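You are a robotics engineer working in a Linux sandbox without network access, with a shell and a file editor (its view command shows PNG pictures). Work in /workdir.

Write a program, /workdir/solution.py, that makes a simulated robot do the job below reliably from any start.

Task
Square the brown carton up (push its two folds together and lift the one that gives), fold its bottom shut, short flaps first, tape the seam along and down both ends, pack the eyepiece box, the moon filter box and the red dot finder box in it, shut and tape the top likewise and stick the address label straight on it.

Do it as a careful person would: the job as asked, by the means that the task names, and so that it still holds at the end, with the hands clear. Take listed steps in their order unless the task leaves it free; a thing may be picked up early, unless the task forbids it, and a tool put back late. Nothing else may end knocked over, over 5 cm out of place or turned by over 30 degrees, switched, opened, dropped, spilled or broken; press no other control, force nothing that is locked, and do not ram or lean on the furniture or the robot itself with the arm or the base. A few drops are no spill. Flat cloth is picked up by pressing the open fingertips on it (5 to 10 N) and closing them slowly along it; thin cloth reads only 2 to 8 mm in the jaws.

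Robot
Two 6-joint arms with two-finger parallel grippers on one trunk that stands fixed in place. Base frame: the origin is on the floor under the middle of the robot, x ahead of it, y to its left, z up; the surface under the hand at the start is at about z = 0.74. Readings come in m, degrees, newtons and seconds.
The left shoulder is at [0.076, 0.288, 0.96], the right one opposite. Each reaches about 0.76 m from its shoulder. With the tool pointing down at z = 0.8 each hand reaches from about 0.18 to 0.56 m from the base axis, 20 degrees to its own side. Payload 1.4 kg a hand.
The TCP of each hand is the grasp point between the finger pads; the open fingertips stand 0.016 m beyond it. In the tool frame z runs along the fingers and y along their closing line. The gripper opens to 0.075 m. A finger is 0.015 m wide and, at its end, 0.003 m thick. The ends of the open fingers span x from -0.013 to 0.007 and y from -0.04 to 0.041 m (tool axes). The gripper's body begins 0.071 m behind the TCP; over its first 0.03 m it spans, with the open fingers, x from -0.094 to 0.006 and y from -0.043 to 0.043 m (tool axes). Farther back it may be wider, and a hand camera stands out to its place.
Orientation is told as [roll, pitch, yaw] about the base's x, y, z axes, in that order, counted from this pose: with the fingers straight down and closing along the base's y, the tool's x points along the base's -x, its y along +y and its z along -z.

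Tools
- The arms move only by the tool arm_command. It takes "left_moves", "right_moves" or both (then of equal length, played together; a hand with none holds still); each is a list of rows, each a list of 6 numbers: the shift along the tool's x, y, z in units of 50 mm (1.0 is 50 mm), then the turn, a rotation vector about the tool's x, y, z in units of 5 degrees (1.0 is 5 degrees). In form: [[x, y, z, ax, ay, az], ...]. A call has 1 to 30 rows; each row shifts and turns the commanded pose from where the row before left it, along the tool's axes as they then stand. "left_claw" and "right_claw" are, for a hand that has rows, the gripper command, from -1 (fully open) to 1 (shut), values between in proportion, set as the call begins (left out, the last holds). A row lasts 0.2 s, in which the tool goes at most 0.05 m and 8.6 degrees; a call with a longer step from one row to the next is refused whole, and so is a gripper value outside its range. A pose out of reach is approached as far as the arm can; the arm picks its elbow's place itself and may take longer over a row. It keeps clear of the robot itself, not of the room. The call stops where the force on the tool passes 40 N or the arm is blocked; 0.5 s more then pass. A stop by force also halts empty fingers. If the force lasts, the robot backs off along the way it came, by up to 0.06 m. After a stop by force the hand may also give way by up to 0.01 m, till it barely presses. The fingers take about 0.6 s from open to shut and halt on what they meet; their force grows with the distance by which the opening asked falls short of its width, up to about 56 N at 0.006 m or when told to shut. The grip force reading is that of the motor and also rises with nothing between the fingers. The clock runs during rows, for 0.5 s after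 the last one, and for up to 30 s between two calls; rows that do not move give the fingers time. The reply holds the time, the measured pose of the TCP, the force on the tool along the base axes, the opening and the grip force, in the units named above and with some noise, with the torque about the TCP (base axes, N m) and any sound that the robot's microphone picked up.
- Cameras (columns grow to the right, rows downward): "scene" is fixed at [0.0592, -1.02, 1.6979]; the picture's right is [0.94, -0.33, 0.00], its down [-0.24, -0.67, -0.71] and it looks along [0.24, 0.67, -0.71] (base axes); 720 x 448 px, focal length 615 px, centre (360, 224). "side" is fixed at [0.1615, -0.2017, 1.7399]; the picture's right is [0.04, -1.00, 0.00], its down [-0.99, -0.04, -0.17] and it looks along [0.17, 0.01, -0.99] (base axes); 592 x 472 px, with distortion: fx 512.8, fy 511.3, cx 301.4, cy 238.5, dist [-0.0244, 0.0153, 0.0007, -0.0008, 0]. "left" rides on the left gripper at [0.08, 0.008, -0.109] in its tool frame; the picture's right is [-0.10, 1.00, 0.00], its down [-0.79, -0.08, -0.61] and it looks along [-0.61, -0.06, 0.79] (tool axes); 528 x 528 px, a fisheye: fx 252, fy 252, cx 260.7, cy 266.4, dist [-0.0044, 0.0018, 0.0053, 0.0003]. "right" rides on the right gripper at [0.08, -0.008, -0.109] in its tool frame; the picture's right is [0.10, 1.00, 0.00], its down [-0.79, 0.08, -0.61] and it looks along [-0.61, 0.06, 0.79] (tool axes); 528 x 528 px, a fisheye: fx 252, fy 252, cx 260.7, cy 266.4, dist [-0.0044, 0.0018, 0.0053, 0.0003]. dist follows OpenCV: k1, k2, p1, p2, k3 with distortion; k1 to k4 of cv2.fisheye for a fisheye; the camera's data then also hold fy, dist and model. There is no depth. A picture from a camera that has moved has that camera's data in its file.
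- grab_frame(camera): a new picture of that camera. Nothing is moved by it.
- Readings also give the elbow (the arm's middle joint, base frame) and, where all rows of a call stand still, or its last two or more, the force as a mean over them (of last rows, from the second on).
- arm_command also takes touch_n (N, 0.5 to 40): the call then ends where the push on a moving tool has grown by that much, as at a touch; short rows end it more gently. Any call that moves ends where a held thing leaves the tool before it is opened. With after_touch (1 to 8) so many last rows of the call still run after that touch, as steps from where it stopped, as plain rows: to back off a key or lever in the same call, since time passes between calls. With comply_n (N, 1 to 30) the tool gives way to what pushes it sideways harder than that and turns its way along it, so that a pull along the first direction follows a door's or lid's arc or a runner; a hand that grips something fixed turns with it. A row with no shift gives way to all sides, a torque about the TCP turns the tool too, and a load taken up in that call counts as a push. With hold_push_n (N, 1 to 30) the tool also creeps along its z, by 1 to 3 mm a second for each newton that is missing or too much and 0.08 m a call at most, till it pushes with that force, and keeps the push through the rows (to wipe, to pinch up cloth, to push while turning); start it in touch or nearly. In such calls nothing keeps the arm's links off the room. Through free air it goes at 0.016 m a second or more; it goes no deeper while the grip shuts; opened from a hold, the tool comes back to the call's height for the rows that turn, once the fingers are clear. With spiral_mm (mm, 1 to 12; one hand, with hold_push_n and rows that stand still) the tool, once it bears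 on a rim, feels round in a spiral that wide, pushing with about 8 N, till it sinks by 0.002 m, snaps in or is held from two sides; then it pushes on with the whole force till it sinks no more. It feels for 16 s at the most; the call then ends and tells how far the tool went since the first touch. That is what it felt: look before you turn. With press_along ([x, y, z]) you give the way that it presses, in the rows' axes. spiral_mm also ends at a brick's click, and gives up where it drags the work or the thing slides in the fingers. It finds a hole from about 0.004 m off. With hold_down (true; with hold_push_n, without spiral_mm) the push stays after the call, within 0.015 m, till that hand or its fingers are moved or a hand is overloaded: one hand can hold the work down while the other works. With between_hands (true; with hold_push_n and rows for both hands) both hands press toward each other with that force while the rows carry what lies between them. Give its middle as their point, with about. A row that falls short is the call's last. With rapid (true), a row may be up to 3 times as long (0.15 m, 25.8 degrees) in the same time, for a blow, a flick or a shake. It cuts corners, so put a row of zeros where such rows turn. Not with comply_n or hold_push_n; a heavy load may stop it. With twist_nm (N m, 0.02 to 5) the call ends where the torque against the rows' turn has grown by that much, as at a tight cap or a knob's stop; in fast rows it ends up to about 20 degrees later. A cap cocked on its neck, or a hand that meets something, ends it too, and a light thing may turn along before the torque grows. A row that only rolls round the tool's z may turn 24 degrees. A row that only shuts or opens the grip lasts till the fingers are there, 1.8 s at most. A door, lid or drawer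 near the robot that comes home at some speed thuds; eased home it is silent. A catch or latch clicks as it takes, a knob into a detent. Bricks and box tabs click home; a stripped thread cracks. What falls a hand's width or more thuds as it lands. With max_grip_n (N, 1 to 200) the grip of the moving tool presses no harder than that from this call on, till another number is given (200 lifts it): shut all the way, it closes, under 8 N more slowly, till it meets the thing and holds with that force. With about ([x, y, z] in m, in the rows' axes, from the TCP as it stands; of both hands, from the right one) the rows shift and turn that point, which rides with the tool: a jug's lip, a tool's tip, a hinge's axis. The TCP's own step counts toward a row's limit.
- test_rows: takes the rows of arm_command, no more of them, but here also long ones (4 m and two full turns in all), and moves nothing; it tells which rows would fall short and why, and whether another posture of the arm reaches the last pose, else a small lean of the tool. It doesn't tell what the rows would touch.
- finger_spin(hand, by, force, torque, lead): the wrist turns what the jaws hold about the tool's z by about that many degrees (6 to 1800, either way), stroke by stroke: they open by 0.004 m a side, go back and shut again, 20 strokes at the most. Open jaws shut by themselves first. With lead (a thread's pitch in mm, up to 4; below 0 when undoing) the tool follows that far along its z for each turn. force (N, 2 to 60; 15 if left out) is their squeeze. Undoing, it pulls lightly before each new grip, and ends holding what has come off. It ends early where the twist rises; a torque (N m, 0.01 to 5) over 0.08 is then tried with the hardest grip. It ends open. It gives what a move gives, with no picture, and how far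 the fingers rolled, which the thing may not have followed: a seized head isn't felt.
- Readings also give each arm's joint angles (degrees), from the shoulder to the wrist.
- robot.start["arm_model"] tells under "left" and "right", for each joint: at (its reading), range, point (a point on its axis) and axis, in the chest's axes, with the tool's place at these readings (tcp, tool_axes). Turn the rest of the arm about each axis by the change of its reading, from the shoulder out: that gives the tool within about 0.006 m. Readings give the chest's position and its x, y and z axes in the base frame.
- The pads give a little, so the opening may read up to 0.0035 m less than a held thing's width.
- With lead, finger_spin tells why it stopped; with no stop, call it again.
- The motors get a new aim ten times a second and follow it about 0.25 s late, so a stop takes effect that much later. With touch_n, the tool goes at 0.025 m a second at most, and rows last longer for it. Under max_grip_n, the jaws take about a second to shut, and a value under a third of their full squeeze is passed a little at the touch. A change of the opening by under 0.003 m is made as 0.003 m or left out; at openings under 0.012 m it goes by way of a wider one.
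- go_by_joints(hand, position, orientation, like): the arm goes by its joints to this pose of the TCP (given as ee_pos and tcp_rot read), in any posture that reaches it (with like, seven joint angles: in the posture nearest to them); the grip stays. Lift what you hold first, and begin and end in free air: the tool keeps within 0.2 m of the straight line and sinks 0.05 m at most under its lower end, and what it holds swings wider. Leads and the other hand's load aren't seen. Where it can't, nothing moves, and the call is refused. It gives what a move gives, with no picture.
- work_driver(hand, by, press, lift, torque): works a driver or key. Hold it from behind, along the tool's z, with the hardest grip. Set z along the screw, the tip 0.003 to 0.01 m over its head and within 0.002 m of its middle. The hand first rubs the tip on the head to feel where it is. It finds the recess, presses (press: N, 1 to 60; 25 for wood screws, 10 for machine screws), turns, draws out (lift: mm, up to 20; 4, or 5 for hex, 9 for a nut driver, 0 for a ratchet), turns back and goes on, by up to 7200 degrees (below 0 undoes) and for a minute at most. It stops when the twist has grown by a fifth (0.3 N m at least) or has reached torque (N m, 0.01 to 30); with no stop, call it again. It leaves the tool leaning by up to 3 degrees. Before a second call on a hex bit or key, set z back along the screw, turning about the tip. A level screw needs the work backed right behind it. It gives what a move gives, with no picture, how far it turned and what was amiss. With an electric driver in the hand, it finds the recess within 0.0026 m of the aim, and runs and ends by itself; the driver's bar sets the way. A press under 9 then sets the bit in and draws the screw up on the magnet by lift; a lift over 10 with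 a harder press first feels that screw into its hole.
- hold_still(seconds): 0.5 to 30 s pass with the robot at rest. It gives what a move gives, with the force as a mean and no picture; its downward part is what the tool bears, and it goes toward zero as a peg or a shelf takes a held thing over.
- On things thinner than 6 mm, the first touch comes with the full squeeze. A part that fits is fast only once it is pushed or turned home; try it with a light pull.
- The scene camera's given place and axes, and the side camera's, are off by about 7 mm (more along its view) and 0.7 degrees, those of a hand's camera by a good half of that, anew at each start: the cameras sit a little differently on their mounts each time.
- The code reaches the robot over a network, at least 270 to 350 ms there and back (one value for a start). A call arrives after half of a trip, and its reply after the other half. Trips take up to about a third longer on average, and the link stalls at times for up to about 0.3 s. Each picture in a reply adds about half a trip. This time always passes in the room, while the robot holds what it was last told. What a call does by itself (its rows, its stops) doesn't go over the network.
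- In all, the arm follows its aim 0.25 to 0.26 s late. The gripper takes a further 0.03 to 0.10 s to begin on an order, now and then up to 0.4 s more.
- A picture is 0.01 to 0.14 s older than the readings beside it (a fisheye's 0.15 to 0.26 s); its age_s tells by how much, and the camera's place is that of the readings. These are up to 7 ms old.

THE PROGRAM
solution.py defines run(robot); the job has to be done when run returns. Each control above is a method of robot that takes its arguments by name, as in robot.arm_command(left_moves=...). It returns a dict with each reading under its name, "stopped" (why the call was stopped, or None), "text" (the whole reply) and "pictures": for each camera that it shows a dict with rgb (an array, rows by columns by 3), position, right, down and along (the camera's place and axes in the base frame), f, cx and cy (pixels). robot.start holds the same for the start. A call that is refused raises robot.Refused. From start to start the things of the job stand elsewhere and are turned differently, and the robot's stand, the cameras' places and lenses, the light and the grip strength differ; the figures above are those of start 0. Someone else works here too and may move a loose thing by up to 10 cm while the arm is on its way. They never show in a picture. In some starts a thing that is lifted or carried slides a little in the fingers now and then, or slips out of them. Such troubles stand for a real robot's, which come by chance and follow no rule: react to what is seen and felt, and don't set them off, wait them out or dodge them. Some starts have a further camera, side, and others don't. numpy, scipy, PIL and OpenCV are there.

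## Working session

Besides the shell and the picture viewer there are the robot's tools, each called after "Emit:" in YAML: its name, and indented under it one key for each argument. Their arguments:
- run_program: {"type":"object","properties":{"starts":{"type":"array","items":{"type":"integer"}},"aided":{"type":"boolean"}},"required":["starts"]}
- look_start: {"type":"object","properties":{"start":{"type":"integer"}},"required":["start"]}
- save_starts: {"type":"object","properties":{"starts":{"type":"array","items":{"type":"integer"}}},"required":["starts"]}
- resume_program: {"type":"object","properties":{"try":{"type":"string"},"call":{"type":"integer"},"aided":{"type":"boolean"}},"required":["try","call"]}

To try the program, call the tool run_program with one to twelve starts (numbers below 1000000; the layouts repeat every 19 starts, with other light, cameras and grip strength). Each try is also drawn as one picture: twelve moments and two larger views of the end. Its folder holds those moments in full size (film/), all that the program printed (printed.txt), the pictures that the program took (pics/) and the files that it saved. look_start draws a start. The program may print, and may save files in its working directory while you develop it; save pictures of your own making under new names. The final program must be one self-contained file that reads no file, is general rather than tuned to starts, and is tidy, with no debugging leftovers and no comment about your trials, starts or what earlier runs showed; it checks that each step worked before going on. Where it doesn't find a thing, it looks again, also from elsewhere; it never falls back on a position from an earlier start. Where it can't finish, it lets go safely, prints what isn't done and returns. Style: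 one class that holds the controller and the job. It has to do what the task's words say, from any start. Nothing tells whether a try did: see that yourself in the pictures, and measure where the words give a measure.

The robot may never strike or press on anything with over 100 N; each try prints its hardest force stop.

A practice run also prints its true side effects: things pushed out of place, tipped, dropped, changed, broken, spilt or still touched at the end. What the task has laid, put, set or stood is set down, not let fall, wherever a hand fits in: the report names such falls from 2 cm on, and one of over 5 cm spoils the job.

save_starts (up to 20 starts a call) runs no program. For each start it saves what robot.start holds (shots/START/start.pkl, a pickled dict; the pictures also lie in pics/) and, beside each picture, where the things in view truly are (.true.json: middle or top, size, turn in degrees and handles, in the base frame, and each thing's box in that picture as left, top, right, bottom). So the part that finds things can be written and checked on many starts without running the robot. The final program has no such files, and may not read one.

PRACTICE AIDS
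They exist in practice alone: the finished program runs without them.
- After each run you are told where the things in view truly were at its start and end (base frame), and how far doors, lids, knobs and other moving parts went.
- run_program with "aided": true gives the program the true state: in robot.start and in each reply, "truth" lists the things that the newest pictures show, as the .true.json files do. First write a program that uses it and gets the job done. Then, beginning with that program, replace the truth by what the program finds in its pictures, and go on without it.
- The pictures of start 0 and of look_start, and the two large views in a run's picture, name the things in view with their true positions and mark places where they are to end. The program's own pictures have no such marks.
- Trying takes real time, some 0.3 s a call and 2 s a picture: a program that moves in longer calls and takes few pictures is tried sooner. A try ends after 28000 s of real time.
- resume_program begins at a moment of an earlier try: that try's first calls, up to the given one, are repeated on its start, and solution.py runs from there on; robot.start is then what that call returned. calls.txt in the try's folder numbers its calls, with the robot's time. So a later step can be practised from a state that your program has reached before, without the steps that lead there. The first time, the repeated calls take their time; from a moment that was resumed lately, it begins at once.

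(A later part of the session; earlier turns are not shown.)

```bash
cd /workdir && cat src/f_control.py
```

```text
# ---------------------------------------------------------------- the controller and the job

FAST, STEADY, GENTLE = 0.24, 0.09, 0.045
FLEX = 0.0006  # By so much for each newton the fingertips stay behind their reading.
JOINT_FRICTION = np.radians([0.22, 0.55, 0.55, 0.45, 0.4, 0.4])
SURVEY = (((0.33, 0.2, 1.02), (0, -10, 0)), ((0.42, 0.25, 0.96), (0, 0, 0)), ((0.4, 0.15, 1.0), (-40, -20, 0)),
          ((0.38, 0.1, 1.0), (-30, -15, 20)), ((0.4, 0.1, 1.0), (-85, -45, 0)))
SIDES = {LEFT: vec(-0.3, 1, 1.1), RIGHT: vec(0.1, -1, 1.1)}
OTHER_SIDES = {LEFT: vec(-0.6, 0.5, 1.3), RIGHT: vec(-0.7, -0.6, 1.2)}

Load = namedtuple("Load", "name hand origin opening")


class Unfinished(Exception):
    """A step that could not be done."""


class Job:
    def __init__(self, robot):
        self.robot, self.reading = robot, robot.start
        self.calibration = Calibration()
        self.hands = {name: Hand(name, self.calibration, OPEN) for name in HANDS}
        self.aim = {name: self.read_joints(name) for name in HANDS}
        self.play = {name: np.zeros(6) for name in HANDS}
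        self.things = {"table": Thing(table_parts, (0.15, 0, TABLE))}
        self.sounds, self.astray, self.load, self.gun_home = "", set(), None, None
        self.scene_eye = vec(*robot.start["pictures"]["scene"]["position"])

    # ------------------------------------------------------------ moving

    def call(self, control, **arguments):
        try:
            reply = getattr(self.robot, control)(**arguments)
        except self.robot.Refused as refusal:
            raise Unfinished(f"the robot refused {control}: {refusal}") from refusal
        self.reading, self.sounds = {**self.reading, **reply}, self.sounds + reply.get("heard", "")
        return reply

    def read_joints(self, name):
        axes = Rotation.from_euler("xyz", self.reading[f"{name}_tcp_rot"], degrees=True).as_matrix() @ TOOL_DOWN
        return inverse(name, vec(*self.reading[f"{name}_ee_pos"]), axes)

    def joints(self, name):
        return self.read_joints(name) + self.calibration.offsets(name)

    def arm(self, name):
        return forward(name, self.joints(name))

    def spheres(self, name):
        return self.hands[name].spheres(self.joints(name))

    def boxes(self, *but):
        return [MOUNT] + [box for name, thing in self.things.items() if name not in but for box in thing.boxes]

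    def move(self, paths, speed=FAST, rest=0, **options):
        """Leads the tools straight from one set of joint angles to the next. Returns whether nothing stopped them."""
        poses, aims = {}, {}
        for name, path in paths.items():
            aims[name] = [self.aim[name]]
            for order in self.hands[name].order(np.array(path)):
                change = order - aims[name][-1] + self.play[name]
                self.play[name] = np.clip(self.play[name] + 2 * change, -JOINT_FRICTION, JOINT_FRICTION)
                aims[name].append(order + self.play[name])
            if not np.isfinite(aims[name]).all():
                raise Unfinished(f"a place is out of the {name} hand's reach")
            poses[name] = forward(name, np.array(aims[name]))
        spin = min(42, 15 + 150 * speed)
        times = np.max([np.maximum(norm(np.diff(arm.tcp, axis=0)) / speed, apart(arm.axes[1:], arm.axes[:-1]) / spin)
                        for arm in poses.values()], 0)
        times = np.r_[0, np.cumsum(times + 1e-6)]
        ticks = np.r_[np.linspace(0, times[-1], int(times[-1] / 0.2) + 2), [times[-1]] * rest]
        rows = {}
        for name, arm in poses.items():
            tcp, axes = interp1d(times, arm.tcp, axis=0)(ticks), Slerp(times, Rotation.from_matrix(arm.axes))(ticks)
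            rows[name] = np.hstack([axes[:-1].inv().apply(np.diff(tcp, axis=0)) / 0.05,
                                    (axes[:-1].inv() * axes[1:]).as_rotvec(degrees=True) / 5])
            self.aim[name] = aims[name][-1]
        for first in range(0, len(ticks) - 1, 30):
            moves = {f"{name}_moves": rows[name][first:first + 30].tolist() for name in paths}
            claws = {f"{name}_claw": 1 if self.hands[name].held else 1 - 2 * self.hands[name].width / OPEN for name in paths}
            reply = self.call("arm_command", **moves, **claws, **options)
            ended = reply["stopped"] or "out of reach" in reply["text"]
            if ended:
                self.aim.update({name: self.read_joints(name) for name in (HANDS if reply["stopped"] else paths)})
                self.astray = set() if reply["stopped"] else self.astray | set(paths)
            self.check_hold()
            if ended:
                return False
        return True

    def check_hold(self):
        """Ends the step if the load has slipped out of the fingers, and notes that it lies somewhere below them."""
        if self.load and self.reading[f"{self.load.hand}_grip_width"] < self.hands[self.load.hand].width - 0.008:
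            (name, hand, origin, opening), self.load = self.load, None
            arm = self.arm(hand)
            self.things[name] = origin.changed(slice(2), (arm.tcp + arm.axes @ self.hands[hand].held.centre)[:2])
            self.hands[hand] = self.hands[hand].set(opening)
            raise Unfinished(f"the {name} slipped out of the fingers")

    def routes(self, goals):
        """Moves that bring the hands to their goals through free air: together if they can, else one by one."""
        boxes = self.boxes()
        for berth, order in itertools.product((0.025, 0.008), itertools.permutations(goals)):
            now, paths = {name: self.joints(name) for name in HANDS}, {}
            for name in order:
                other = OTHER[name]
                path = route(self.hands[name], now[name], goals[name], boxes, self.hands[other].spheres(now[other]), berth)
                if path is None:
                    break
                paths[name], now[name] = resampled(path, 30), goals[name]
            else:
                if len(paths) == 2:
                    gaps = between_spheres(*(self.hands[name].spheres(path) for name, path in paths.items())).min(1)
                    if gaps.min() > min(0.03, gaps[0] - 0.003, gaps[-1] - 0.003):
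                        return [paths]
                return [{name: path} for name, path in paths.items()]
        raise Unfinished("no free way was found for the hands")

    def travel(self, goals, rest=0):
        for _ in range(3):
            if all(self.move({name: path[1:] for name, path in paths.items()}, rest=rest) for paths in self.routes(goals)):
                for name in self.astray & set(goals):  # After a row that fell short the commanded pose is known only roughly.
                    self.astray.remove(name)
                    aim = forward(name, self.aim[name])
                    angles = Rotation.from_matrix(aim.axes @ TOOL_DOWN).as_euler("xyz", degrees=True)
                    self.call("go_by_joints", hand=name, position=aim.tcp.tolist(), orientation=angles.tolist())
                return
        raise Unfinished("the hands were stopped on their way")

    def plan(self, *reaches, but=(), beside=False):
        """Plans the reaches among all things but the named ones and, if asked, beside the other hand as it stands."""
        parked = [self.spheres(OTHER[reaches[0].hand.name])] if beside else []
        for reach in reaches:
            reach.prefer(self.joints(reach.hand.name))
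        return plan(reaches, self.boxes(*but), parked)

    def begin(self, *reaches, rest=0):
        """Brings the hands of planned reaches to their first steps."""
        if any(reach.axes is None for reach in reaches):
            raise Unfinished("the hands cannot get at the work")
        self.hands.update({reach.hand.name: reach.hand for reach in reaches})
        self.travel({reach.hand.name: reach.joints(reach.steps[0])[0] for reach in reaches}, rest)

    def where(self, reach, step):
        """Where the point is that the hand is to bring to the step."""
        arm = self.arm(reach.hand.name)
        return arm.tcp + reach.working_point(step, arm.axes)

    def follow(self, steps, speed=GENTLE, gain=0.0, rest=0, **options):
        """Takes each reach through its steps; with a gain, makes up for that share of the miss from then on."""
        done = self.move({reach.hand.name: [reach.joints(step)[1] for step in path] for reach, path in steps.items()},
                         speed, rest, **options)
        for reach, path in steps.items():
            reach.bias = np.clip(reach.bias + gain * (path[-1].point - self.where(reach, path[-1])), -0.03, 0.03)
        return done

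    def settle(self, steps, speed=GENTLE, within=0.0025):
        """Brings each reach exactly to its step in free air."""
        for _ in range(3):
            self.follow({reach: [step] for reach, step in steps.items()}, speed, gain=0.8)
            if all(norm(step.point - self.where(reach, step)) < within for reach, step in steps.items()):
                return

    def feel(self, steps, speed=0.035):
        """Presses on each step's place and, along the force, takes where the hand comes to rest for that place."""
        self.follow({reach: [step] for reach, step in steps.items()}, speed)
        for reach, step in steps.items():
            way = unit(step.force)
            reach.bias = reach.bias + way * dot(self.where(reach, step) - step.point - reach.bias, way)

    def withdraw(self, shifts, speed=0.12):
        """Shifts hands from where they are, with no push left in them."""
        goals = {name: inverse(name, self.arm(name).tcp + shift, self.arm(name).axes) for name, shift in shifts.items()}
        for _ in range(2):
            if self.move({name: [goal] for name, goal in goals.items() if np.isfinite(goal).all()}, speed):
                return

    def carry_on(self, reaches, first, last=None, speed=GENTLE, **options):
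        return self.follow({reach: reach.steps[first:last] for reach in reaches}, speed, **options)

    # ------------------------------------------------------------ looking

    def view(self, camera):
        picture = self.call("grab_frame", camera=camera)["pictures"][camera]
        view = View(camera, picture, self.read_joints(camera) if camera in HANDS else None)
        view.readings = {name: (self.hands[name], self.read_joints(name)) for name in HANDS}
        return view

    def sight(self, views):
        sight = Sight(views, self.calibration)
        for view in sight.views:
            spheres = [hand.spheres(joints + self.calibration.offsets(name)) for name, (hand, joints) in view.readings.items()]
            view.mask(*(np.concatenate(column) for column in zip(*spheres)))
        return sight

    def look(self, target, sides=SIDES, away=0.21):
        """Pictures of the target from the fixed camera and from the hands, as nearly as can be from the given sides."""
        at, reaches = vec(0.04, 0, away), []
        for name, side in sides.items():
            toward = ANY @ unit(vec(0.08, 0, -0.109) - at)
            reaches.append(Reach(self.hands[name], [Step(target)], ANY, 12 * (1 - toward @ unit(side)), at, 0.03))
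            reaches[-1].prefer(self.joints(name))
        line = Rotation.align_vectors([self.scene_eye - target], [X])[0].as_matrix()
        parked = [self.spheres(name) for name in HANDS if name not in sides]
        for clear in ([Box(target + 0.3 * line[:, 0], vec(0.3, 0.04, 0.04), line)], []):
            if plan(reaches, self.boxes() + clear, parked) < FEASIBLE:
                self.begin(*reaches, rest=1)
                break
        return self.glance(sides)

    def glance(self, names=HANDS):
        return self.sight([self.view(camera) for camera in (*names, "scene")])

    def find_things(self, sight):
        """Each thing as the pictures show it, with the share of its outline that was found."""
        found = {name: self.find_box(sight, name) for name in GOODS}
        red = sight.spot("red", 0.03, (0.15, -0.7, 0.79), (0.7, -0.25, 0.79))
        for name, guess, spans in (
                ("board", Thing(solid, found["moon filter box"][0].centre * (X + Y) + (TABLE + BOARD[2] / 2) * Z,
                                found["eyepiece box"][0].yaw, shape=BOARD), (0.016, 0.016, 10)),
                ("gun", Thing(gun_parts, (red[0] + 0.03, red[1], TABLE + 0.029), colour="red"), (0.11, 0.06, 30)),
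                ("feeder", Thing(feeder_parts, (0.55, 0.18, TABLE + 0.075), -90, colour="white"), (0.15, 0.18, 45)),
                ("sign", Thing(sign_parts, (0.65, -0.15, TABLE), colour="white"), (0.15, 0.2, 0)),
                ("carton", Thing(carton_parts, (0.42, -0.2, GROUND + 0.0026), -80, 0, 90, [2] + [0] * 8), (0.15, 0.15, 30))):
            found[name] = sight.locate([guess], spans, others=[box for thing, _ in found.values() for box in thing.boxes])
        return found

    @staticmethod
    def find_box(sight, name):
        size, colour = GOODS[name]
        z = TABLE + BOARD[2] + size[2] / 2
        place = sight.spot(colour, 0.02, (0.15, -0.15, z), (0.65, 0.5, z))
        return sight.locate([Thing(solid, place, shape=size, colour=colour)], (0.016, 0.016, 90), count=2)

    def survey(self):
        """Looks at the table from several places, finds all things and calibrates the arms by what they saw."""
        for shift in (ZERO, vec(-0.04, 0.03, 0.04)):
            views = []
            for position, (yaw, pitch, roll) in SURVEY:
                self.travel({name: inverse(name, (position + shift) * vec(1, side, 1) + 0.07 * (side - 1) * Y,
                                           turn(Z, side * yaw) @ turn(Y, pitch) @ turn(X, side * roll) @ TOOL_DOWN)
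                             for name, side in SIDE.items()}, rest=1)
                views += [self.view(name) for name in HANDS]
            for name in HANDS:
                self.calibration.learn_mounting([view for view in views if view.name == name])
            sight = self.sight(views + [self.view("scene")])
            sight.tie()
            found = self.find_things(sight)
            things, scores = sight.fit([thing for thing, _ in found.values()], [ON_TABLE] * len(found),
                                       reaches=(8, 6, 4, 3, 2, 2), keep=True)
            if min(scores) > 0.4:
                sight.teach(self.calibration)
                self.things.update(zip(found, things))
                self.things["table"] = Thing(table_parts, (self.things["sign"].centre[0] - 0.385, 0, TABLE))
                return
        raise Unfinished("not all things were found on the table")

    def find_carton(self, sight, guesses, spans, scans):
        others, lies, opened = self.boxes("carton", "table"), guesses[0].state[5] > 0, len(guesses) > 1 or guesses[0].state[CORNER] > 15
        spread = np.r_[ON_TABLE + (0, 0, 0.005 * (lies and opened), 0), 0, 0, 5 * opened, [0 if lies else 3] * 8]
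        carton, score = sight.locate(guesses, spans, spread, others, 5 if len(guesses) > 1 else 2)
        if scans:
            for index, values in scans:
                carton = sight.scan(carton, index, values, others)
            (carton,), (score,) = sight.fit([carton], [spread], others)
        if lies:
            corner = np.clip(carton.state[CORNER], 2, 135)
            carton = carton.changed([2, CORNER], (GROUND + WIDTH / 2 * sin(corner), corner))
        return carton, score

    def track(self, *guesses, scans=(), instead=None, sides=SIDES, away=0.21):
        """Finds the carton near one of the guesses, or else as it is instead; scans holds (index, values) for unsure angles."""
        self.carton = guesses[0]
        for spans, sides in (((0.035, 0.035, 10), sides), ((0.16, 0.16, 35), OTHER_SIDES)):
            sight = self.look(guesses[0].centre + 0.03 * Z, sides, away)
            found = [self.find_carton(sight, guesses, spans, scans)] + ([self.find_carton(sight, [instead], spans, ())] if instead else [])
            carton, score = max(found, key=lambda pair: pair[1])
            if score > 0.48:
                self.carton = carton
                return sight
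        raise Unfinished("the carton was lost from sight")

    def find(self, name, hand):
        """Finds a loose thing anew: near where it was, or else anywhere around."""
        thing, others = self.things[name], self.boxes(name, "table")
        for sides, spans, least in (({hand: SIDES[hand]}, (0.02, 0.02, 10), 0.45), (OTHER_SIDES, (0.13, 0.13, 90), 0.33)):
            spread = ON_TABLE + (0, 0, 0.004 * (name in GOODS and len(sides) > 1), 0)
            found, score = self.look(thing.centre, sides, 0.17).locate([thing], spans, spread, others)
            if score > least:
                self.things[name] = found
                return
        raise Unfinished(f"the {name} was lost from sight")

    def stayed(self, name, hand):
        """Whether a thing is still where it was, as the hand above it sees."""
        thing, sight, others = self.things[name], self.glance([hand]), self.boxes(name, "table")
        for spans, least in (((0.007, 0.007, 0), 0.45), ((0.11, 0.11, 15), 0.25)):
            found, score = sight.locate([thing], spans, others=others, count=2)
            if score > least:
                return norm(found.centre - thing.centre) < 0.012
        return False

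    @property
    def carton(self):
        return self.things["carton"]

    @carton.setter
    def carton(self, carton):
        self.things["carton"] = carton
```

```bash
cd /workdir && cat src/g_job.py
```

```text
    # ------------------------------------------------------------ choosing places

    def room(self, thing, *but):
        """The gap between the thing and the nearest other one, the table apart."""
        return distance(Outline(thing, 0.02).of(thing)[:, 0], self.boxes("table", *but)).min()

    def inside_edge(self, thing, along, across):
        """How far the given extent of the thing, along and across its yaw, stays from the table's front edge."""
        return thing.centre[0] - abs(along * cos(thing.yaw)) - abs(across * sin(thing.yaw)) - self.things["table"].centre[0]

    @staticmethod
    def rated(options, rate, most):
        """Of (cost, option) pairs, the one that costs least once what rate gives for its option is added."""
        best = (np.inf, None)
        for count, (cost, option) in enumerate(sorted(options, key=lambda pair: pair[0])):
            if cost > best[0] - 0.5 or count >= most * (1 if best[1] else 4):
                break
            best = min(best, (cost + rate(option), option), key=lambda pair: pair[0])
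        return best

    def cheapest(self, options, rate, most=25):
        best = self.rated(options, rate, most)[1]
        if best is None:
            raise Unfinished("there is no place where the hands can get at the work")
        return best

    def best_way(self, ways, but=("carton",), beside=False):
        """The cheapest of several lists of reaches, planned."""
        return self.cheapest([(0, way) for way in ways], lambda way: self.plan(*way, but=but, beside=beside))

    def place_to_square(self):
        """Where the flat carton's folds are best to get at: where it lies, unless another place is much better."""
        carton, boxes, options = self.carton, self.boxes("carton"), [(-5, self.carton)]
        for x, y, yaw in itertools.product(np.arange(0.28, 0.53, 0.025), np.arange(-0.3, -0.08, 0.015), (-100, -90, -80)):
            there = carton.changed([0, 1, 3], (x, y, yaw))
            if self.inside_edge(there, 0.18, 0.05) > 0.02:
                options.append(((norm(there.centre - carton.centre) + abs(yaw - carton.yaw) * 0.002) / 0.05, there))

        def rate(there):
            lack = max(0.02 - self.room(there, "carton"), 0)
            return plan(squaring(self.hands, there, 26), boxes) + (lack / 0.008) ** 2 if lack < 0.018 else np.inf

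        return self.cheapest(options, rate, 150)

    def station(self, height):
        """A place for the upright carton amid those where its seam can be taped."""
        options = []
        for x, y, yaw in itertools.product(np.arange(0.32, 0.57, 0.02), np.arange(-0.2, -0.01, 0.01), range(120, 142, 3)):
            carton = Thing(carton_parts, (x, y, height), yaw, shape=[90] + [0] * 8)
            aside = y + 0.115 - 0.008 * (yaw - 130) + 0.25 * (x - 0.4) - 0.7 * (STANDING - height)
            if abs(aside) < 0.07 and self.inside_edge(carton, 0.11, 0.08) > 0.01:
                lack = max(0.07 - self.room(carton, "carton"), 0)
                options.append(((lack / 0.02) ** 2 + (aside / 0.028) ** 2 + ((x - 0.42) / 0.06) ** 2 + ((yaw - 129) / 10) ** 2, carton))
        return self.cheapest(options, self.taping_cost, 12)

    # ------------------------------------------------------------ squaring the carton and standing it up

    def drag(self, target):
        reaches = dragging(self.hands, self.carton, target)
        self.begin(*self.best_way([reaches]))
        self.carry_on(reaches, 1, 3)
        self.carry_on(reaches, 3, speed=STEADY)
        self.track(target)

    def push_folds(self, force):
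        """Pushes the carton's two folds together and lifts the one that gives."""
        def span():
            return norm(self.where(lifter, lifter.steps[4]) - self.where(stop, stop.steps[4]))

        stop, lifter = reaches = self.best_way([squaring(self.hands, self.carton, force)])
        carton, along = self.carton, heading(self.carton.yaw)
        self.begin(*reaches)
        self.feel({reach: reach.steps[1] for reach in reaches})
        opened = self.carry_on(reaches, 2, 4) and span() > norm(np.subtract(*folds(carton))) - 0.8 * OVERLAP
        if opened:
            for reach in reaches:
                reach.bias += along * dot(self.where(reach, reach.steps[4]) - reach.steps[4].point, along)
            self.carry_on(reaches, 4, 8, 0.06, rest=3)
            before = span()
            opened = self.carry_on(reaches, 8, 11, 0.07) and (0.012 if carton.state[CORNER] < 30 else -0.02) < before - span() < 0.05
        if opened:
            self.carry_on(reaches, 11, None, 0.08, rest=3)
            self.withdraw({LEFT: 0.005 * Z, RIGHT: 0.15 * along})
            carton = carton.changed(slice(2), (carton.centre + self.where(stop, stop.steps[4]) - folds(carton)[0])[:2])
        else:
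            self.follow({reach: [reach.steps[4]._replace(force=ZERO)] for reach in reaches}, 0.07)
        self.withdraw({LEFT: 0.02 * Z - 0.02 * along, RIGHT: 0.02 * Z + 0.02 * along})
        self.track(*(lying(carton, corner) for corner in np.arange(2, 68, 5)[::-1 if opened else 1]))

    def overbend(self):
        """Takes the walls so far past square that they spring back to about square."""
        reaches = self.best_way([overbending(self.hands, self.carton)])
        self.begin(*reaches)
        self.carry_on(reaches, 1, 3)
        self.carry_on(reaches, 3, 7, 0.06)
        self.carry_on(reaches, 7, 10, 0.12, rest=10)
        self.carry_on(reaches, 10, speed=STEADY)
        self.track(*(lying(self.carton, corner) for corner in range(88, 30, -5)))

    def square(self):
        for force in (27, 30, 33):
            for _ in range(3 if self.carton.state[CORNER] < 15 else 0):
                target = self.place_to_square()
                if target is self.carton:
                    break
                self.drag(target)
            if self.carton.state[CORNER] < 52:
                self.push_folds(force)
            if 52 <= self.carton.state[CORNER] < 76:
                self.overbend()
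            if self.carton.state[CORNER] >= 76:
                return
        raise Unfinished("the carton could not be squared")

    def swing(self, cartons, pivot):
        """Carries the carton, between two fingertips, through these poses and lets go."""
        def span():
            return norm(np.subtract(*(self.where(reach, reach.steps[1]) for reach in reaches)))

        reaches = self.best_way([squeezing(self.hands, cartons, pivot, follow) for follow in (1, 0.7, 0.4)])
        self.begin(*reaches)
        self.settle({reach: reach.steps[0] for reach in reaches})
        self.carry_on(reaches, 1, 3)
        self.feel({reach: reach.steps[2] for reach in reaches})
        held = span()
        for index in range(3, len(cartons) + 2):
            if not self.carry_on(reaches, index, index + 1, 0.07) or span() < held - 0.025:
                break
        self.follow({reach: [reach.steps[index]._replace(force=ZERO)] for reach in reaches})
        self.withdraw({reach.hand.name: -0.03 * reach.steps[index].way for reach in reaches})

    def taping_cost(self, carton):
        return sum(plan(way, self.boxes("carton")) for way in taping(self.hands, carton))

    def bring_to_station(self):
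        """Shifts the upright carton, in several goes if need be, till its seam can be taped."""
        def poses(share):
            return [between(self.carton, station, part) for part in np.linspace(0, share, 4)]

        for _ in range(4):
            if (cost := self.taping_cost(self.carton)) < 7:
                return
            station = self.station(self.carton.centre[2])
            if cost < self.taping_cost(station) + 4:
                return
            share = self.cheapest([(12 * (1 - share), share) for share in (1, 0.7, 0.5, 0.3)], lambda share: min(
                plan(squeezing(self.hands, poses(share), ZERO, follow), self.boxes("carton")) for follow in (1, 0.4)))
            self.swing(poses(share), ZERO)
            self.track(poses(share)[-1])
        raise Unfinished("the carton could not be brought to where it can be taped")

    def raisings(self, start, end):
        """Ways to take the lying carton by its upper long flap and to stand it up, each after what it costs."""
        swept = [box for carton in raising(start, end, 0) for box in carton.boxes]
        return [((bend / 6) ** 2, [pinching(self.hands[name], raising(start, end, bend), NEAR, aside), waiting(self.hands[OTHER[name]], swept)])
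                for bend, aside, name in itertools.product((0, 5, 9, 14), (0, -0.05, 0.05), HANDS)]

    def stand_up(self, choose_place):
        """Stands the lying carton at a place with the end up that faces the robot."""
        if not self.lies():
            return
        start, station = self.carton, choose_place()
        end = start.changed(slice(6), station.state[:6]).changed(3, station.yaw - 180)
        holder, idle = self.cheapest(self.raisings(self.carton, end), lambda way: self.plan(*way, but=["carton"]))
        self.begin(holder, idle)
        self.settle({holder: holder.steps[0]})
        self.settle({holder: holder.steps[1]})
        self.grip(holder.hand.set(0), 35)
        self.carry_on([holder], 2, -2, STEADY)
        self.settle({holder: holder.steps[-2]})
        self.grip(holder.hand)
        self.carry_on([holder], -1, speed=STEADY)
        self.track(end.changed(3, station.yaw), scans=() if end.state[FLAPS + 4] else [(CORNER, range(70, 111, 3))], instead=start)
        if self.lies():
            raise Unfinished("the carton did not stand up")

    def lies(self):
        return self.carton.state[5] == 90

    def lay_down(self):
        """Lays the carton, which stands on its top flaps, on a long wall with those flaps towards the robot."""
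        if self.lies():
            return
        standing, station = self.carton, self.packing_place()
        start = Thing(carton_parts, self.carton.centre, self.carton.yaw - 180, 0, 180, [90] + [0] * 4 + [90] * 4)
        boxes, options = self.boxes("carton"), []
        pivot, upright = vec(0, 0.035, -0.02), start.changed(slice(6), station.state[:6] - 180 * np.eye(6)[3])
        for x, y, yaw in itertools.product(np.arange(0.46, 0.59, 0.015), np.arange(-0.24, -0.03, 0.02), (-90, -80, -70, -60)):
            end = start.changed(slice(6), (x, y, GROUND + WIDTH / 2, yaw, 0, 90))
            if self.inside_edge(end, 0.105, 0.126) > 0.01:
                options.append((((x - 0.48) / 0.03) ** 2 + ((y - start.centre[1]) / 0.07) ** 2 + ((yaw + 75) / 20) ** 2, end))

        def rate(end):
            poses = laying(start, end)
            lack = max(0.03 - min(self.room(pose, "carton") for pose in poses[1::2]), 0)
            cost = (lack / 0.008) ** 2 + (plan(squeezing(self.hands, poses, pivot, 0.7), boxes) if lack < 0.022 else np.inf)
            return cost + min(plan(way, boxes) + bend for bend, way in self.raisings(end, upright)[::6]) if cost < FEASIBLE else np.inf

        end = self.cheapest(options, rate, 30)
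        self.swing(laying(start, end), pivot)
        self.track(end, instead=standing)
        if not self.lies():
            raise Unfinished("the carton did not lie down")

    # ------------------------------------------------------------ flaps

    def bend(self, ways, seconds):
        """Takes the fingertips round with their flaps, harder where those lag, and after some seconds back again."""
        reaches = self.best_way(ways)
        folds = [reach for reach in reaches if isinstance(reach, Fold)]
        self.begin(*reaches)
        self.settle({reach: reach.steps[1] for reach in reaches})
        angles, goal, wall = [np.mean([fold.start for fold in folds])], folds[0].goal, self.carton.boxes[folds[0].flap].axes
        lead = angles[0] - 8
        while angles[-1] < goal - 4 and (len(angles) < 7 or angles[-1] > angles[-6] + 5):
            lead = min(lead + 16, angles[-1] + 16, goal)
            steps = {reach: reach.step(lead) for reach in reaches}
            if not self.follow({reach: [step] for reach, step in steps.items()}, 0.06):
                break
            tips = {reach: self.where(reach, step) - FLEX * step.force for reach, step in steps.items()}
            shift = sum(tips[reach] - reach.point for reach in reaches if reach not in folds) * np.ones(3) @ wall[:, 1] * wall[:, 1]
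            angles.append(np.mean([fold.angle(tips[fold] - shift) for fold in folds]))
            for reach in reaches:
                miss = (reach.step(angles[-1]).point - tips[reach]) @ wall
                reach.bias = np.clip(reach.bias + wall @ (miss * (0.7, 0.5, 0.25)), -0.04, 0.04)
            for fold in folds:
                fold.effort = np.clip(fold.effort + 0.1 * (lead - angles[-1]), -1, 5)
        self.call("hold_still", seconds=seconds)
        for reach in reaches:
            reach.bias = ZERO
        back = np.linspace(angles[-1], 0.45 * angles[-1], 5)
        self.follow({reach: [*(reach.step(angle, 0.003) for angle in back), reach.step(back[-1], 0.02, 0.02)] for reach in reaches}, STEADY)
        rest, flaps = (0.52 + 0.025 * seconds) * angles[-1], [fold.flap for fold in folds]
        self.track(flaps_at(self.carton, flaps, rest),
                   scans=[(FLAPS + flap, np.arange(min(angles[0], rest - 20), rest + 21, 4)) for flap in flaps])

    def grip(self, hand, force=200):
        """Opens or shuts a hand where it stands and returns the opening that it reaches."""
        self.hands[hand.name] = hand
        claw = 1 if hand.held else 1 - 2 * hand.width / OPEN
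        self.call("arm_command", **{f"{hand.name}_moves": [[0] * 6] * 4, f"{hand.name}_claw": claw}, max_grip_n=force)
        return self.reading[f"{hand.name}_grip_width"]

    def fold(self, flaps, least, seconds):
        """Folds each of the flaps that is not yet at the least angle."""
        for flap in flaps:
            if self.carton.state[FLAPS + flap] < least:
                self.bend([folding(self.hands, self.carton, name, flap) for name in HANDS], seconds)
                self.check_flaps([flap], least)

    def check_flaps(self, flaps, least):
        if min(self.carton.state[FLAPS + flap] for flap in flaps) < least:
            raise Unfinished("a flap sprang back")

    def fold_short_flaps(self):
        self.fold(ENDS, 30, 0.5)
        self.bend([overfolding(self.hands, self.carton)], 4)
        self.check_flaps(ENDS, 72)

    def fold_long_flaps(self):
        self.fold((FAR, NEAR), 39, 2)

    # ------------------------------------------------------------ taking things and putting them down

    def take(self, name, hand, ways, width, weight=0.0, force=200):
        """Finds a thing, takes it in the best of the ways that there are for it, and lifts it."""
        self.find(name, hand)
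        reach, = self.best_way([[way] for way in ways(self.things[name])], [name], beside=True)
        above, around = reach.steps[:2]
        self.begin(reach)
        self.settle({reach: above})
        if not self.stayed(name, hand):
            raise Unfinished(f"the {name} is no longer where it was")
< truncated lines 275-312 >
... one or more poses, with each of the grips, whose further costs are given."""
        for (grip, cost), flip in itertools.product(costs.items(), (0, 180)):
            reach = taking(self.hands[LEFT].set(boxes[0].state[6] + 0.012), [box.changed(3, box.yaw + flip) for box in boxes],
                           box_grip(boxes[0], *grip))
            reach.dislike += cost
            yield reach

    def taking_cost(self, name, boxes, costs, carton):
        return min(plan([way], self.boxes(name, "carton") + carton.boxes) for way in self.box_ways(boxes, costs))

    def packing_place(self):
        """A place for the open carton where the left hand can reach its floor and, if possible, the goods beside it."""
        station, options = flaps_at(self.station(RESTING), range(4, 8), 90), []
        for x, y, yaw in itertools.product(np.arange(0.3, 0.53, 0.02), np.arange(-0.21, 0.02, 0.02), range(105, 156, 10)):
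            carton = station.changed([0, 1, 3], (x, y, yaw))
            beyond = max(np.hypot(x - 0.06, y - 0.3) - 0.49, 0)
            if beyond < 0.1 and self.inside_edge(carton, 0.11, 0.08) > -0.01 and (room := self.room(carton, "carton")) > 0.025:
                options.append(((beyond / 0.035) ** 2 + (max(0.08 - room, 0) / 0.02) ** 2 + (norm(carton.centre - station.centre) / 0.1) ** 2, carton))

        def rate(carton):
            costs = {grip: self.stowing_cost("red dot finder box", carton, far_side(carton), grip) for grip in STOWING_GRIPS}
            return 2 * min(costs.values()) + sum(min(self.taking_cost(name, [self.things[name]], dict.fromkeys(costs, 0), carton), 6)
                                                 for name in GOODS)

        return self.cheapest(options, rate)

    def restage(self, name, costs):
        """Moves a box to a free place on the table from which it can be taken for stowing."""
        box, options = self.things[name], []
        for x, y, yaw in itertools.product(np.arange(0.26, 0.5, 0.03), np.arange(0.1, 0.42, 0.03), range(-90, 91, 30)):
            there = box.changed(slice(4), (x, y, TABLE + box.state[8] / 2, box.yaw + yaw))
            if self.inside_edge(there, 0.02, 0.05) > 0.02 and self.room(there, name) > 0.03:
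                options.append(((norm(there.centre - box.centre) / 0.15) ** 2 + (yaw / 90) ** 2, there))
        leans = {(lean, box.state[7] / 2): (lean / 30) ** 2 for lean in range(-45, 31, 15)}
        there = self.cheapest(options, lambda there: self.taking_cost(name, [there], costs, self.carton)
                              + self.taking_cost(name, [box, there], leans, self.carton))
        self.take(name, LEFT, lambda box: self.box_ways([box, there], leans), box.state[6], force=35)
        self.put(there)

    def stow(self, name):
        width, side = GOODS[name][0][0], far_side(self.carton)
        self.park(RIGHT)
        costs = {grip: self.stowing_cost(name, self.carton, side, grip) for grip in STOWING_GRIPS}
        if self.taking_cost(name, [self.things[name]], costs, self.carton) > min(costs.values()) + 7:
            self.restage(name, costs)
        self.take(name, LEFT, lambda box: self.box_ways([box], costs), width, force=35)
        reach = self.cheapest(stowing(self.hands[LEFT], self.carton, side, *STOWAGE[name]), lambda reach: self.plan(reach, beside=True))
        self.begin(reach)
        self.settle({reach: reach.steps[0]})
        if not self.stayed("carton", LEFT):
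            raise Unfinished("the carton is no longer where it was")
        self.settle({reach: reach.steps[1]}, STEADY)
        self.carry_on([reach], 2, speed=0.06)
        if self.where(reach, reach.steps[2])[2] > reach.steps[2].point[2] + 0.025:
            self.follow({reach: reach.steps[1::-1]}, STEADY)
            raise Unfinished(f"the {name} caught on its way into the carton")
        self.set_down(reach, width + 0.006)
        self.things.pop(name)
        self.track(self.carton, sides={LEFT: SIDES[LEFT]})

    # ------------------------------------------------------------ taping

    def gun_rest(self):
        """A place near the gun's own where it lies turned so that it can be taken for taping."""
        home, options = self.gun_home or self.things["gun"], []
        for x, y, yaw in itertools.product(np.arange(-0.09, 0.03, 0.02), np.arange(-0.02, 0.09, 0.02), range(35, 76, 10)):
            gun = home.changed([0, 1, 3], (*(home.centre[:2] + (x, y)), yaw))
            if self.inside_edge(gun, 0, 0) > 0.06:
                options.append(((max(0.12 - self.room(gun, "gun"), 0) / 0.03) ** 2 + (np.hypot(x, y - 0.02) / 0.05) ** 2, gun))
        boxes = self.boxes("gun")
        return self.cheapest(options, lambda gun: sum(plan(self.gun_ways([gun], grip), boxes) for grip in (TURNING_GRIP, TAPING_GRIP)), 60)

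    def gun_ways(self, guns, grip):
        return [taking(self.hands[RIGHT].set(GUN_OPENING), guns, grip)]

    def take_gun(self, grip, *targets):
        self.take("gun", RIGHT, lambda gun: self.gun_ways([gun, *targets], grip), HANDLE, GUN_WEIGHT)
        self.gun_home = self.gun_home or self.load.origin

    def move_gun(self, target):
        self.take_gun(TURNING_GRIP, target)
        self.put(target)

    def return_gun(self):
        if self.gun_home:
            self.move_gun(self.gun_home)
            self.find("gun", RIGHT)
            gun = self.things["gun"]
            if norm(gun.centre - self.gun_home.centre) > 0.025 or abs(wrapped(gun.yaw - self.gun_home.yaw)) > 15:
                raise Unfinished("the gun is not back in its place")

    def round_edge(self, gun, first, last, way, nudge):
        """Rolls the gun through these steps, again and nudged if need be, till it has got along the way as far as they ask."""
        for _ in range(4):
            self.carry_on([gun], first, last + 1, 0.035)
            if (gun.steps[last].point - self.where(gun, gun.steps[last])) @ way < 0.007:
                return
            gun.bias = gun.bias + nudge
        raise Unfinished("the gun's roller caught on an edge")

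    def lay_tape(self):
        (gun, astride), (onward, beside) = stages = taping(self.hands, self.carton)
        for reaches in stages:
            self.plan(*reaches, but=["carton"])
        self.begin(gun, astride)
        self.settle({reach: reach.steps[0] for reach in (gun, astride)})
        self.carry_on([astride], 1, 2, 0.06)
        self.hands[LEFT] = astride.hand.set(0.054)
        self.carry_on([astride], 2)
        self.carton, self.sounds, onward.bias = flaps_at(self.carton, range(4), 90), "", gun.bias
        self.carry_on([gun], 1, 2, rest=3)
        self.carry_on([gun], 2, 4, 0.05)
        self.round_edge(gun, 4, 4, Z, 0.007 * Z)
        self.carry_on([gun], 5, 6)
        gun.bias = onward.bias
        self.carry_on([gun], 6, speed=0.05)
        if "rip" not in self.sounds or norm(self.where(gun, gun.steps[-1]) - gun.steps[-1].point) > 0.04:
            raise Unfinished("the tape did not get onto the top")
        self.follow({astride: astride.steps[::-1]}, 0.12)
        self.begin(beside)
        self.carry_on([onward], 1, 4, 0.07)
        self.settle({beside: beside.steps[3]}, STEADY, 0.005)
        self.carry_on([beside], 4, speed=STEADY)
        self.carry_on([onward], 4, 5, 0.035)
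        self.round_edge(onward, 5, 6, -Z, 0.007 * heading(self.carton.yaw))
        self.carry_on([onward], 7, 9)
        self.carry_on([onward], 9, 11)
        self.carry_on([onward], 11, speed=STEADY)
        self.follow({beside: beside.steps[:1:-1]}, 0.12)

    def taped(self):
        """Whether the tape shows along the seam and down both ends."""
        shut = flaps_at(self.carton, range(4), 90)
        sight = self.track(shut, scans=[(FLAPS + flap, range(90, 39, -10)) for flap in (FAR, NEAR)],
                           sides={**SIDES, LEFT: heading(shut.yaw) + 0.65 * Z}, away=0.27)
        spots = [(along, LID, Z) for along in np.linspace(-0.09, 0.09, 7)]
        spots += [(end * (LENGTH / 2 + PLY), LID - down, end * X) for end in (-1, 1) for down in (0.015, 0.025, 0.035)]
        for along, up, normal in spots:
            points = self.carton.centre + vec(*[(along, across, up) for across in (-0.011, 0.011, -0.046, 0.046)]) @ self.carton.axes.T
            if sight.redder(points[:2], points[2:], self.carton.axes @ normal) < 0.13:
                return False
        self.carton = flaps_at(self.carton, range(4), 90)
        return True

    def tape(self):
        if self.carton.state[FLAPS + FAR] == 90 and self.taped():
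            return
        self.fold_long_flaps()
        self.bring_to_station()
        if plan(self.gun_ways([self.things["gun"]], TAPING_GRIP), self.boxes("gun")) > 8:
            self.move_gun(self.gun_rest())
        self.take_gun(TAPING_GRIP)
        self.lay_tape()
        self.put(self.load.origin)
        if not self.taped():
            raise Unfinished("the tape does not run all the way")

    # ------------------------------------------------------------ labelling

    def label_place(self, aside):
        """The label on the top, along the seam and mostly on one flap."""
        return Thing(solid, self.carton.centre + self.carton.axes @ vec(0, aside, LID + LABEL[2]), self.carton.yaw + 90, shape=LABEL, colour="white")

    def label_way(self):
        """The best grip on the label and the best side of the seam for it."""
        def rate(option):
            return (plan([peeling(self.hands[LEFT], self.things["feeder"], option[0])], self.boxes("feeder"))
                    + plan([labelling(self.hands[LEFT], self.label_place(option[1]), option[0])], self.boxes()))

        return self.cheapest([((azimuth / 25) ** 2, (label_grip(azimuth, flip), aside))
                              for azimuth in range(-60, 46, 15) for flip in (0, 180) for aside in (0.024, -0.024)], rate, 32)

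    def shows_label(self, label, sight):
        spots = label.centre + vec(*itertools.product((-0.025, 0, 0.025), (-0.01, 0.015, 0.04), [0.001])) @ label.axes.T
        return sight.share(spots, "white", self.boxes("feeder", "carton")) > 0.3

    def peel_label(self, grip):
        feeder = self.things["feeder"]
        peeler, = self.best_way([[peeling(self.hands[LEFT], feeder, grip)]], ["feeder"], beside=True)
        self.begin(peeler)
        self.settle({peeler: peeler.steps[0]})
        if not self.stayed("feeder", LEFT):
            raise Unfinished("the label feeder is no longer where it was")
        self.settle({peeler: peeler.steps[1]})
        label = Thing(solid, ZERO, shape=LABEL, colour="white")
        self.grip(peeler.hand.set(0, in_tool(label, PINCH - TIP * grip[:, 2], grip)))
        self.load = Load("label", LEFT, self.held(LEFT), 0.02)
        self.carry_on([peeler], 2)

    def held(self, hand):
        """The thing in the hand, where it is now."""
        arm, held = self.arm(hand), self.hands[hand].held
        return held.posed(arm.tcp + arm.axes @ held.centre, arm.axes @ held.axes)

    def press(self, label, places):
        """Presses on the label at these places along it, and stays on the last."""
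        presser, = self.best_way([[pressing(self.hands[RIGHT], label, places, 8)]], beside=True)
        self.begin(presser)
        self.carry_on([presser], 1, -1)

    def hover_label(self, goal, grip):
        layer, = self.best_way([[labelling(self.hands[LEFT], goal, grip)]], ())
        layer.hand = self.hands[LEFT]
        self.begin(layer)
        return layer

    def stick_label(self):
        self.park(RIGHT)
        self.find("feeder", LEFT)
        grip, aside = self.label_way()
        self.peel_label(grip)
        self.hover_label(self.label_place(aside), grip)
        if self.shows_label(self.things["feeder"], self.track(self.carton, sides={RIGHT: SIDES[RIGHT]})):
            self.grip(self.hands[LEFT].set(0.02))
            self.load = None
            raise Unfinished("the label stayed on its feeder")
        goal = self.label_place(aside)
        layer = self.hover_label(goal, grip)
        self.settle({layer: layer.steps[0]})
        layer.axes = turn(Z, wrapped(goal.yaw - self.held(LEFT).yaw, 180)) @ layer.axes
        self.carry_on([layer], 1, 4)
        self.press(goal, (0.045, 0.026, 0.007))
        self.grip(layer.hand.set(0.014))
        layer.hand, self.load = self.hands[LEFT], None
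        self.carry_on([layer], 4, 5)
        self.carry_on([layer], 5, speed=STEADY)
        self.withdraw({RIGHT: 0.02 * Z})
        self.park(LEFT)
        self.press(goal, (-0.012, -0.03, -0.047))
        self.withdraw({RIGHT: 0.04 * Z})

    def check_label(self):
        sight = self.track(self.carton)
        label, score = sight.locate([self.label_place(0)], (0.05, 0.05, 20))
        if score < 0.45 or abs(wrapped(label.yaw - self.carton.yaw - 90, 180)) > 5:
            raise Unfinished("the label is not straight on the carton")

    # ------------------------------------------------------------ the whole job

    def let_go(self):
        """Takes the hands off the work and puts a load back where it came from."""
        self.withdraw({name: 0.035 * Z - 0.02 * self.arm(name).axes[:, 2] for name in HANDS})
        if self.load:
            self.put(self.load.origin)

    def steps(self):
        def shutting(end):
            return [(f"fold the short {end} flaps", self.fold_short_flaps), (f"fold the long {end} flaps", self.fold_long_flaps),
                    (f"tape the {end}", self.tape)]

        return [("find the things", self.survey), ("square the carton up", self.square),
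                ("stand it bottom up", partial(self.stand_up, partial(self.station, STANDING))), *shutting("bottom"),
                ("lay it down", self.lay_down), ("stand it on its bottom", partial(self.stand_up, self.packing_place)),
                *((f"pack the {name}", partial(self.stow, name)) for name in STOWAGE),
                ("bring it to where it can be taped", self.bring_to_station), *shutting("top"),
                ("put the tape gun back", self.return_gun), ("stick the label on", self.stick_label),
                ("check the label", self.check_label), ("take the hands away", partial(self.park, *HANDS))]

    def do(self, words, step):
        """Tries a step till it works, a few times at most, and says whether it did."""
        for attempt in range(5):
            try:
                if attempt and "carton" in self.things:
                    self.track(self.carton)
                step()
                return True
            except Unfinished as trouble:
                print(f"Trying to {words}: {trouble}.")
            with contextlib.suppress(Unfinished):
                self.let_go()
        return False

    def run(self):
        steps = self.steps()
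        while steps and self.do(*steps[0]):
            del steps[0]
        if steps:
            with contextlib.suppress(Unfinished):
                self.park(*HANDS)
            print("Not done: " + "; ".join(words for words, _ in steps) + ".")


def run(robot):
    Job(robot).run()
```

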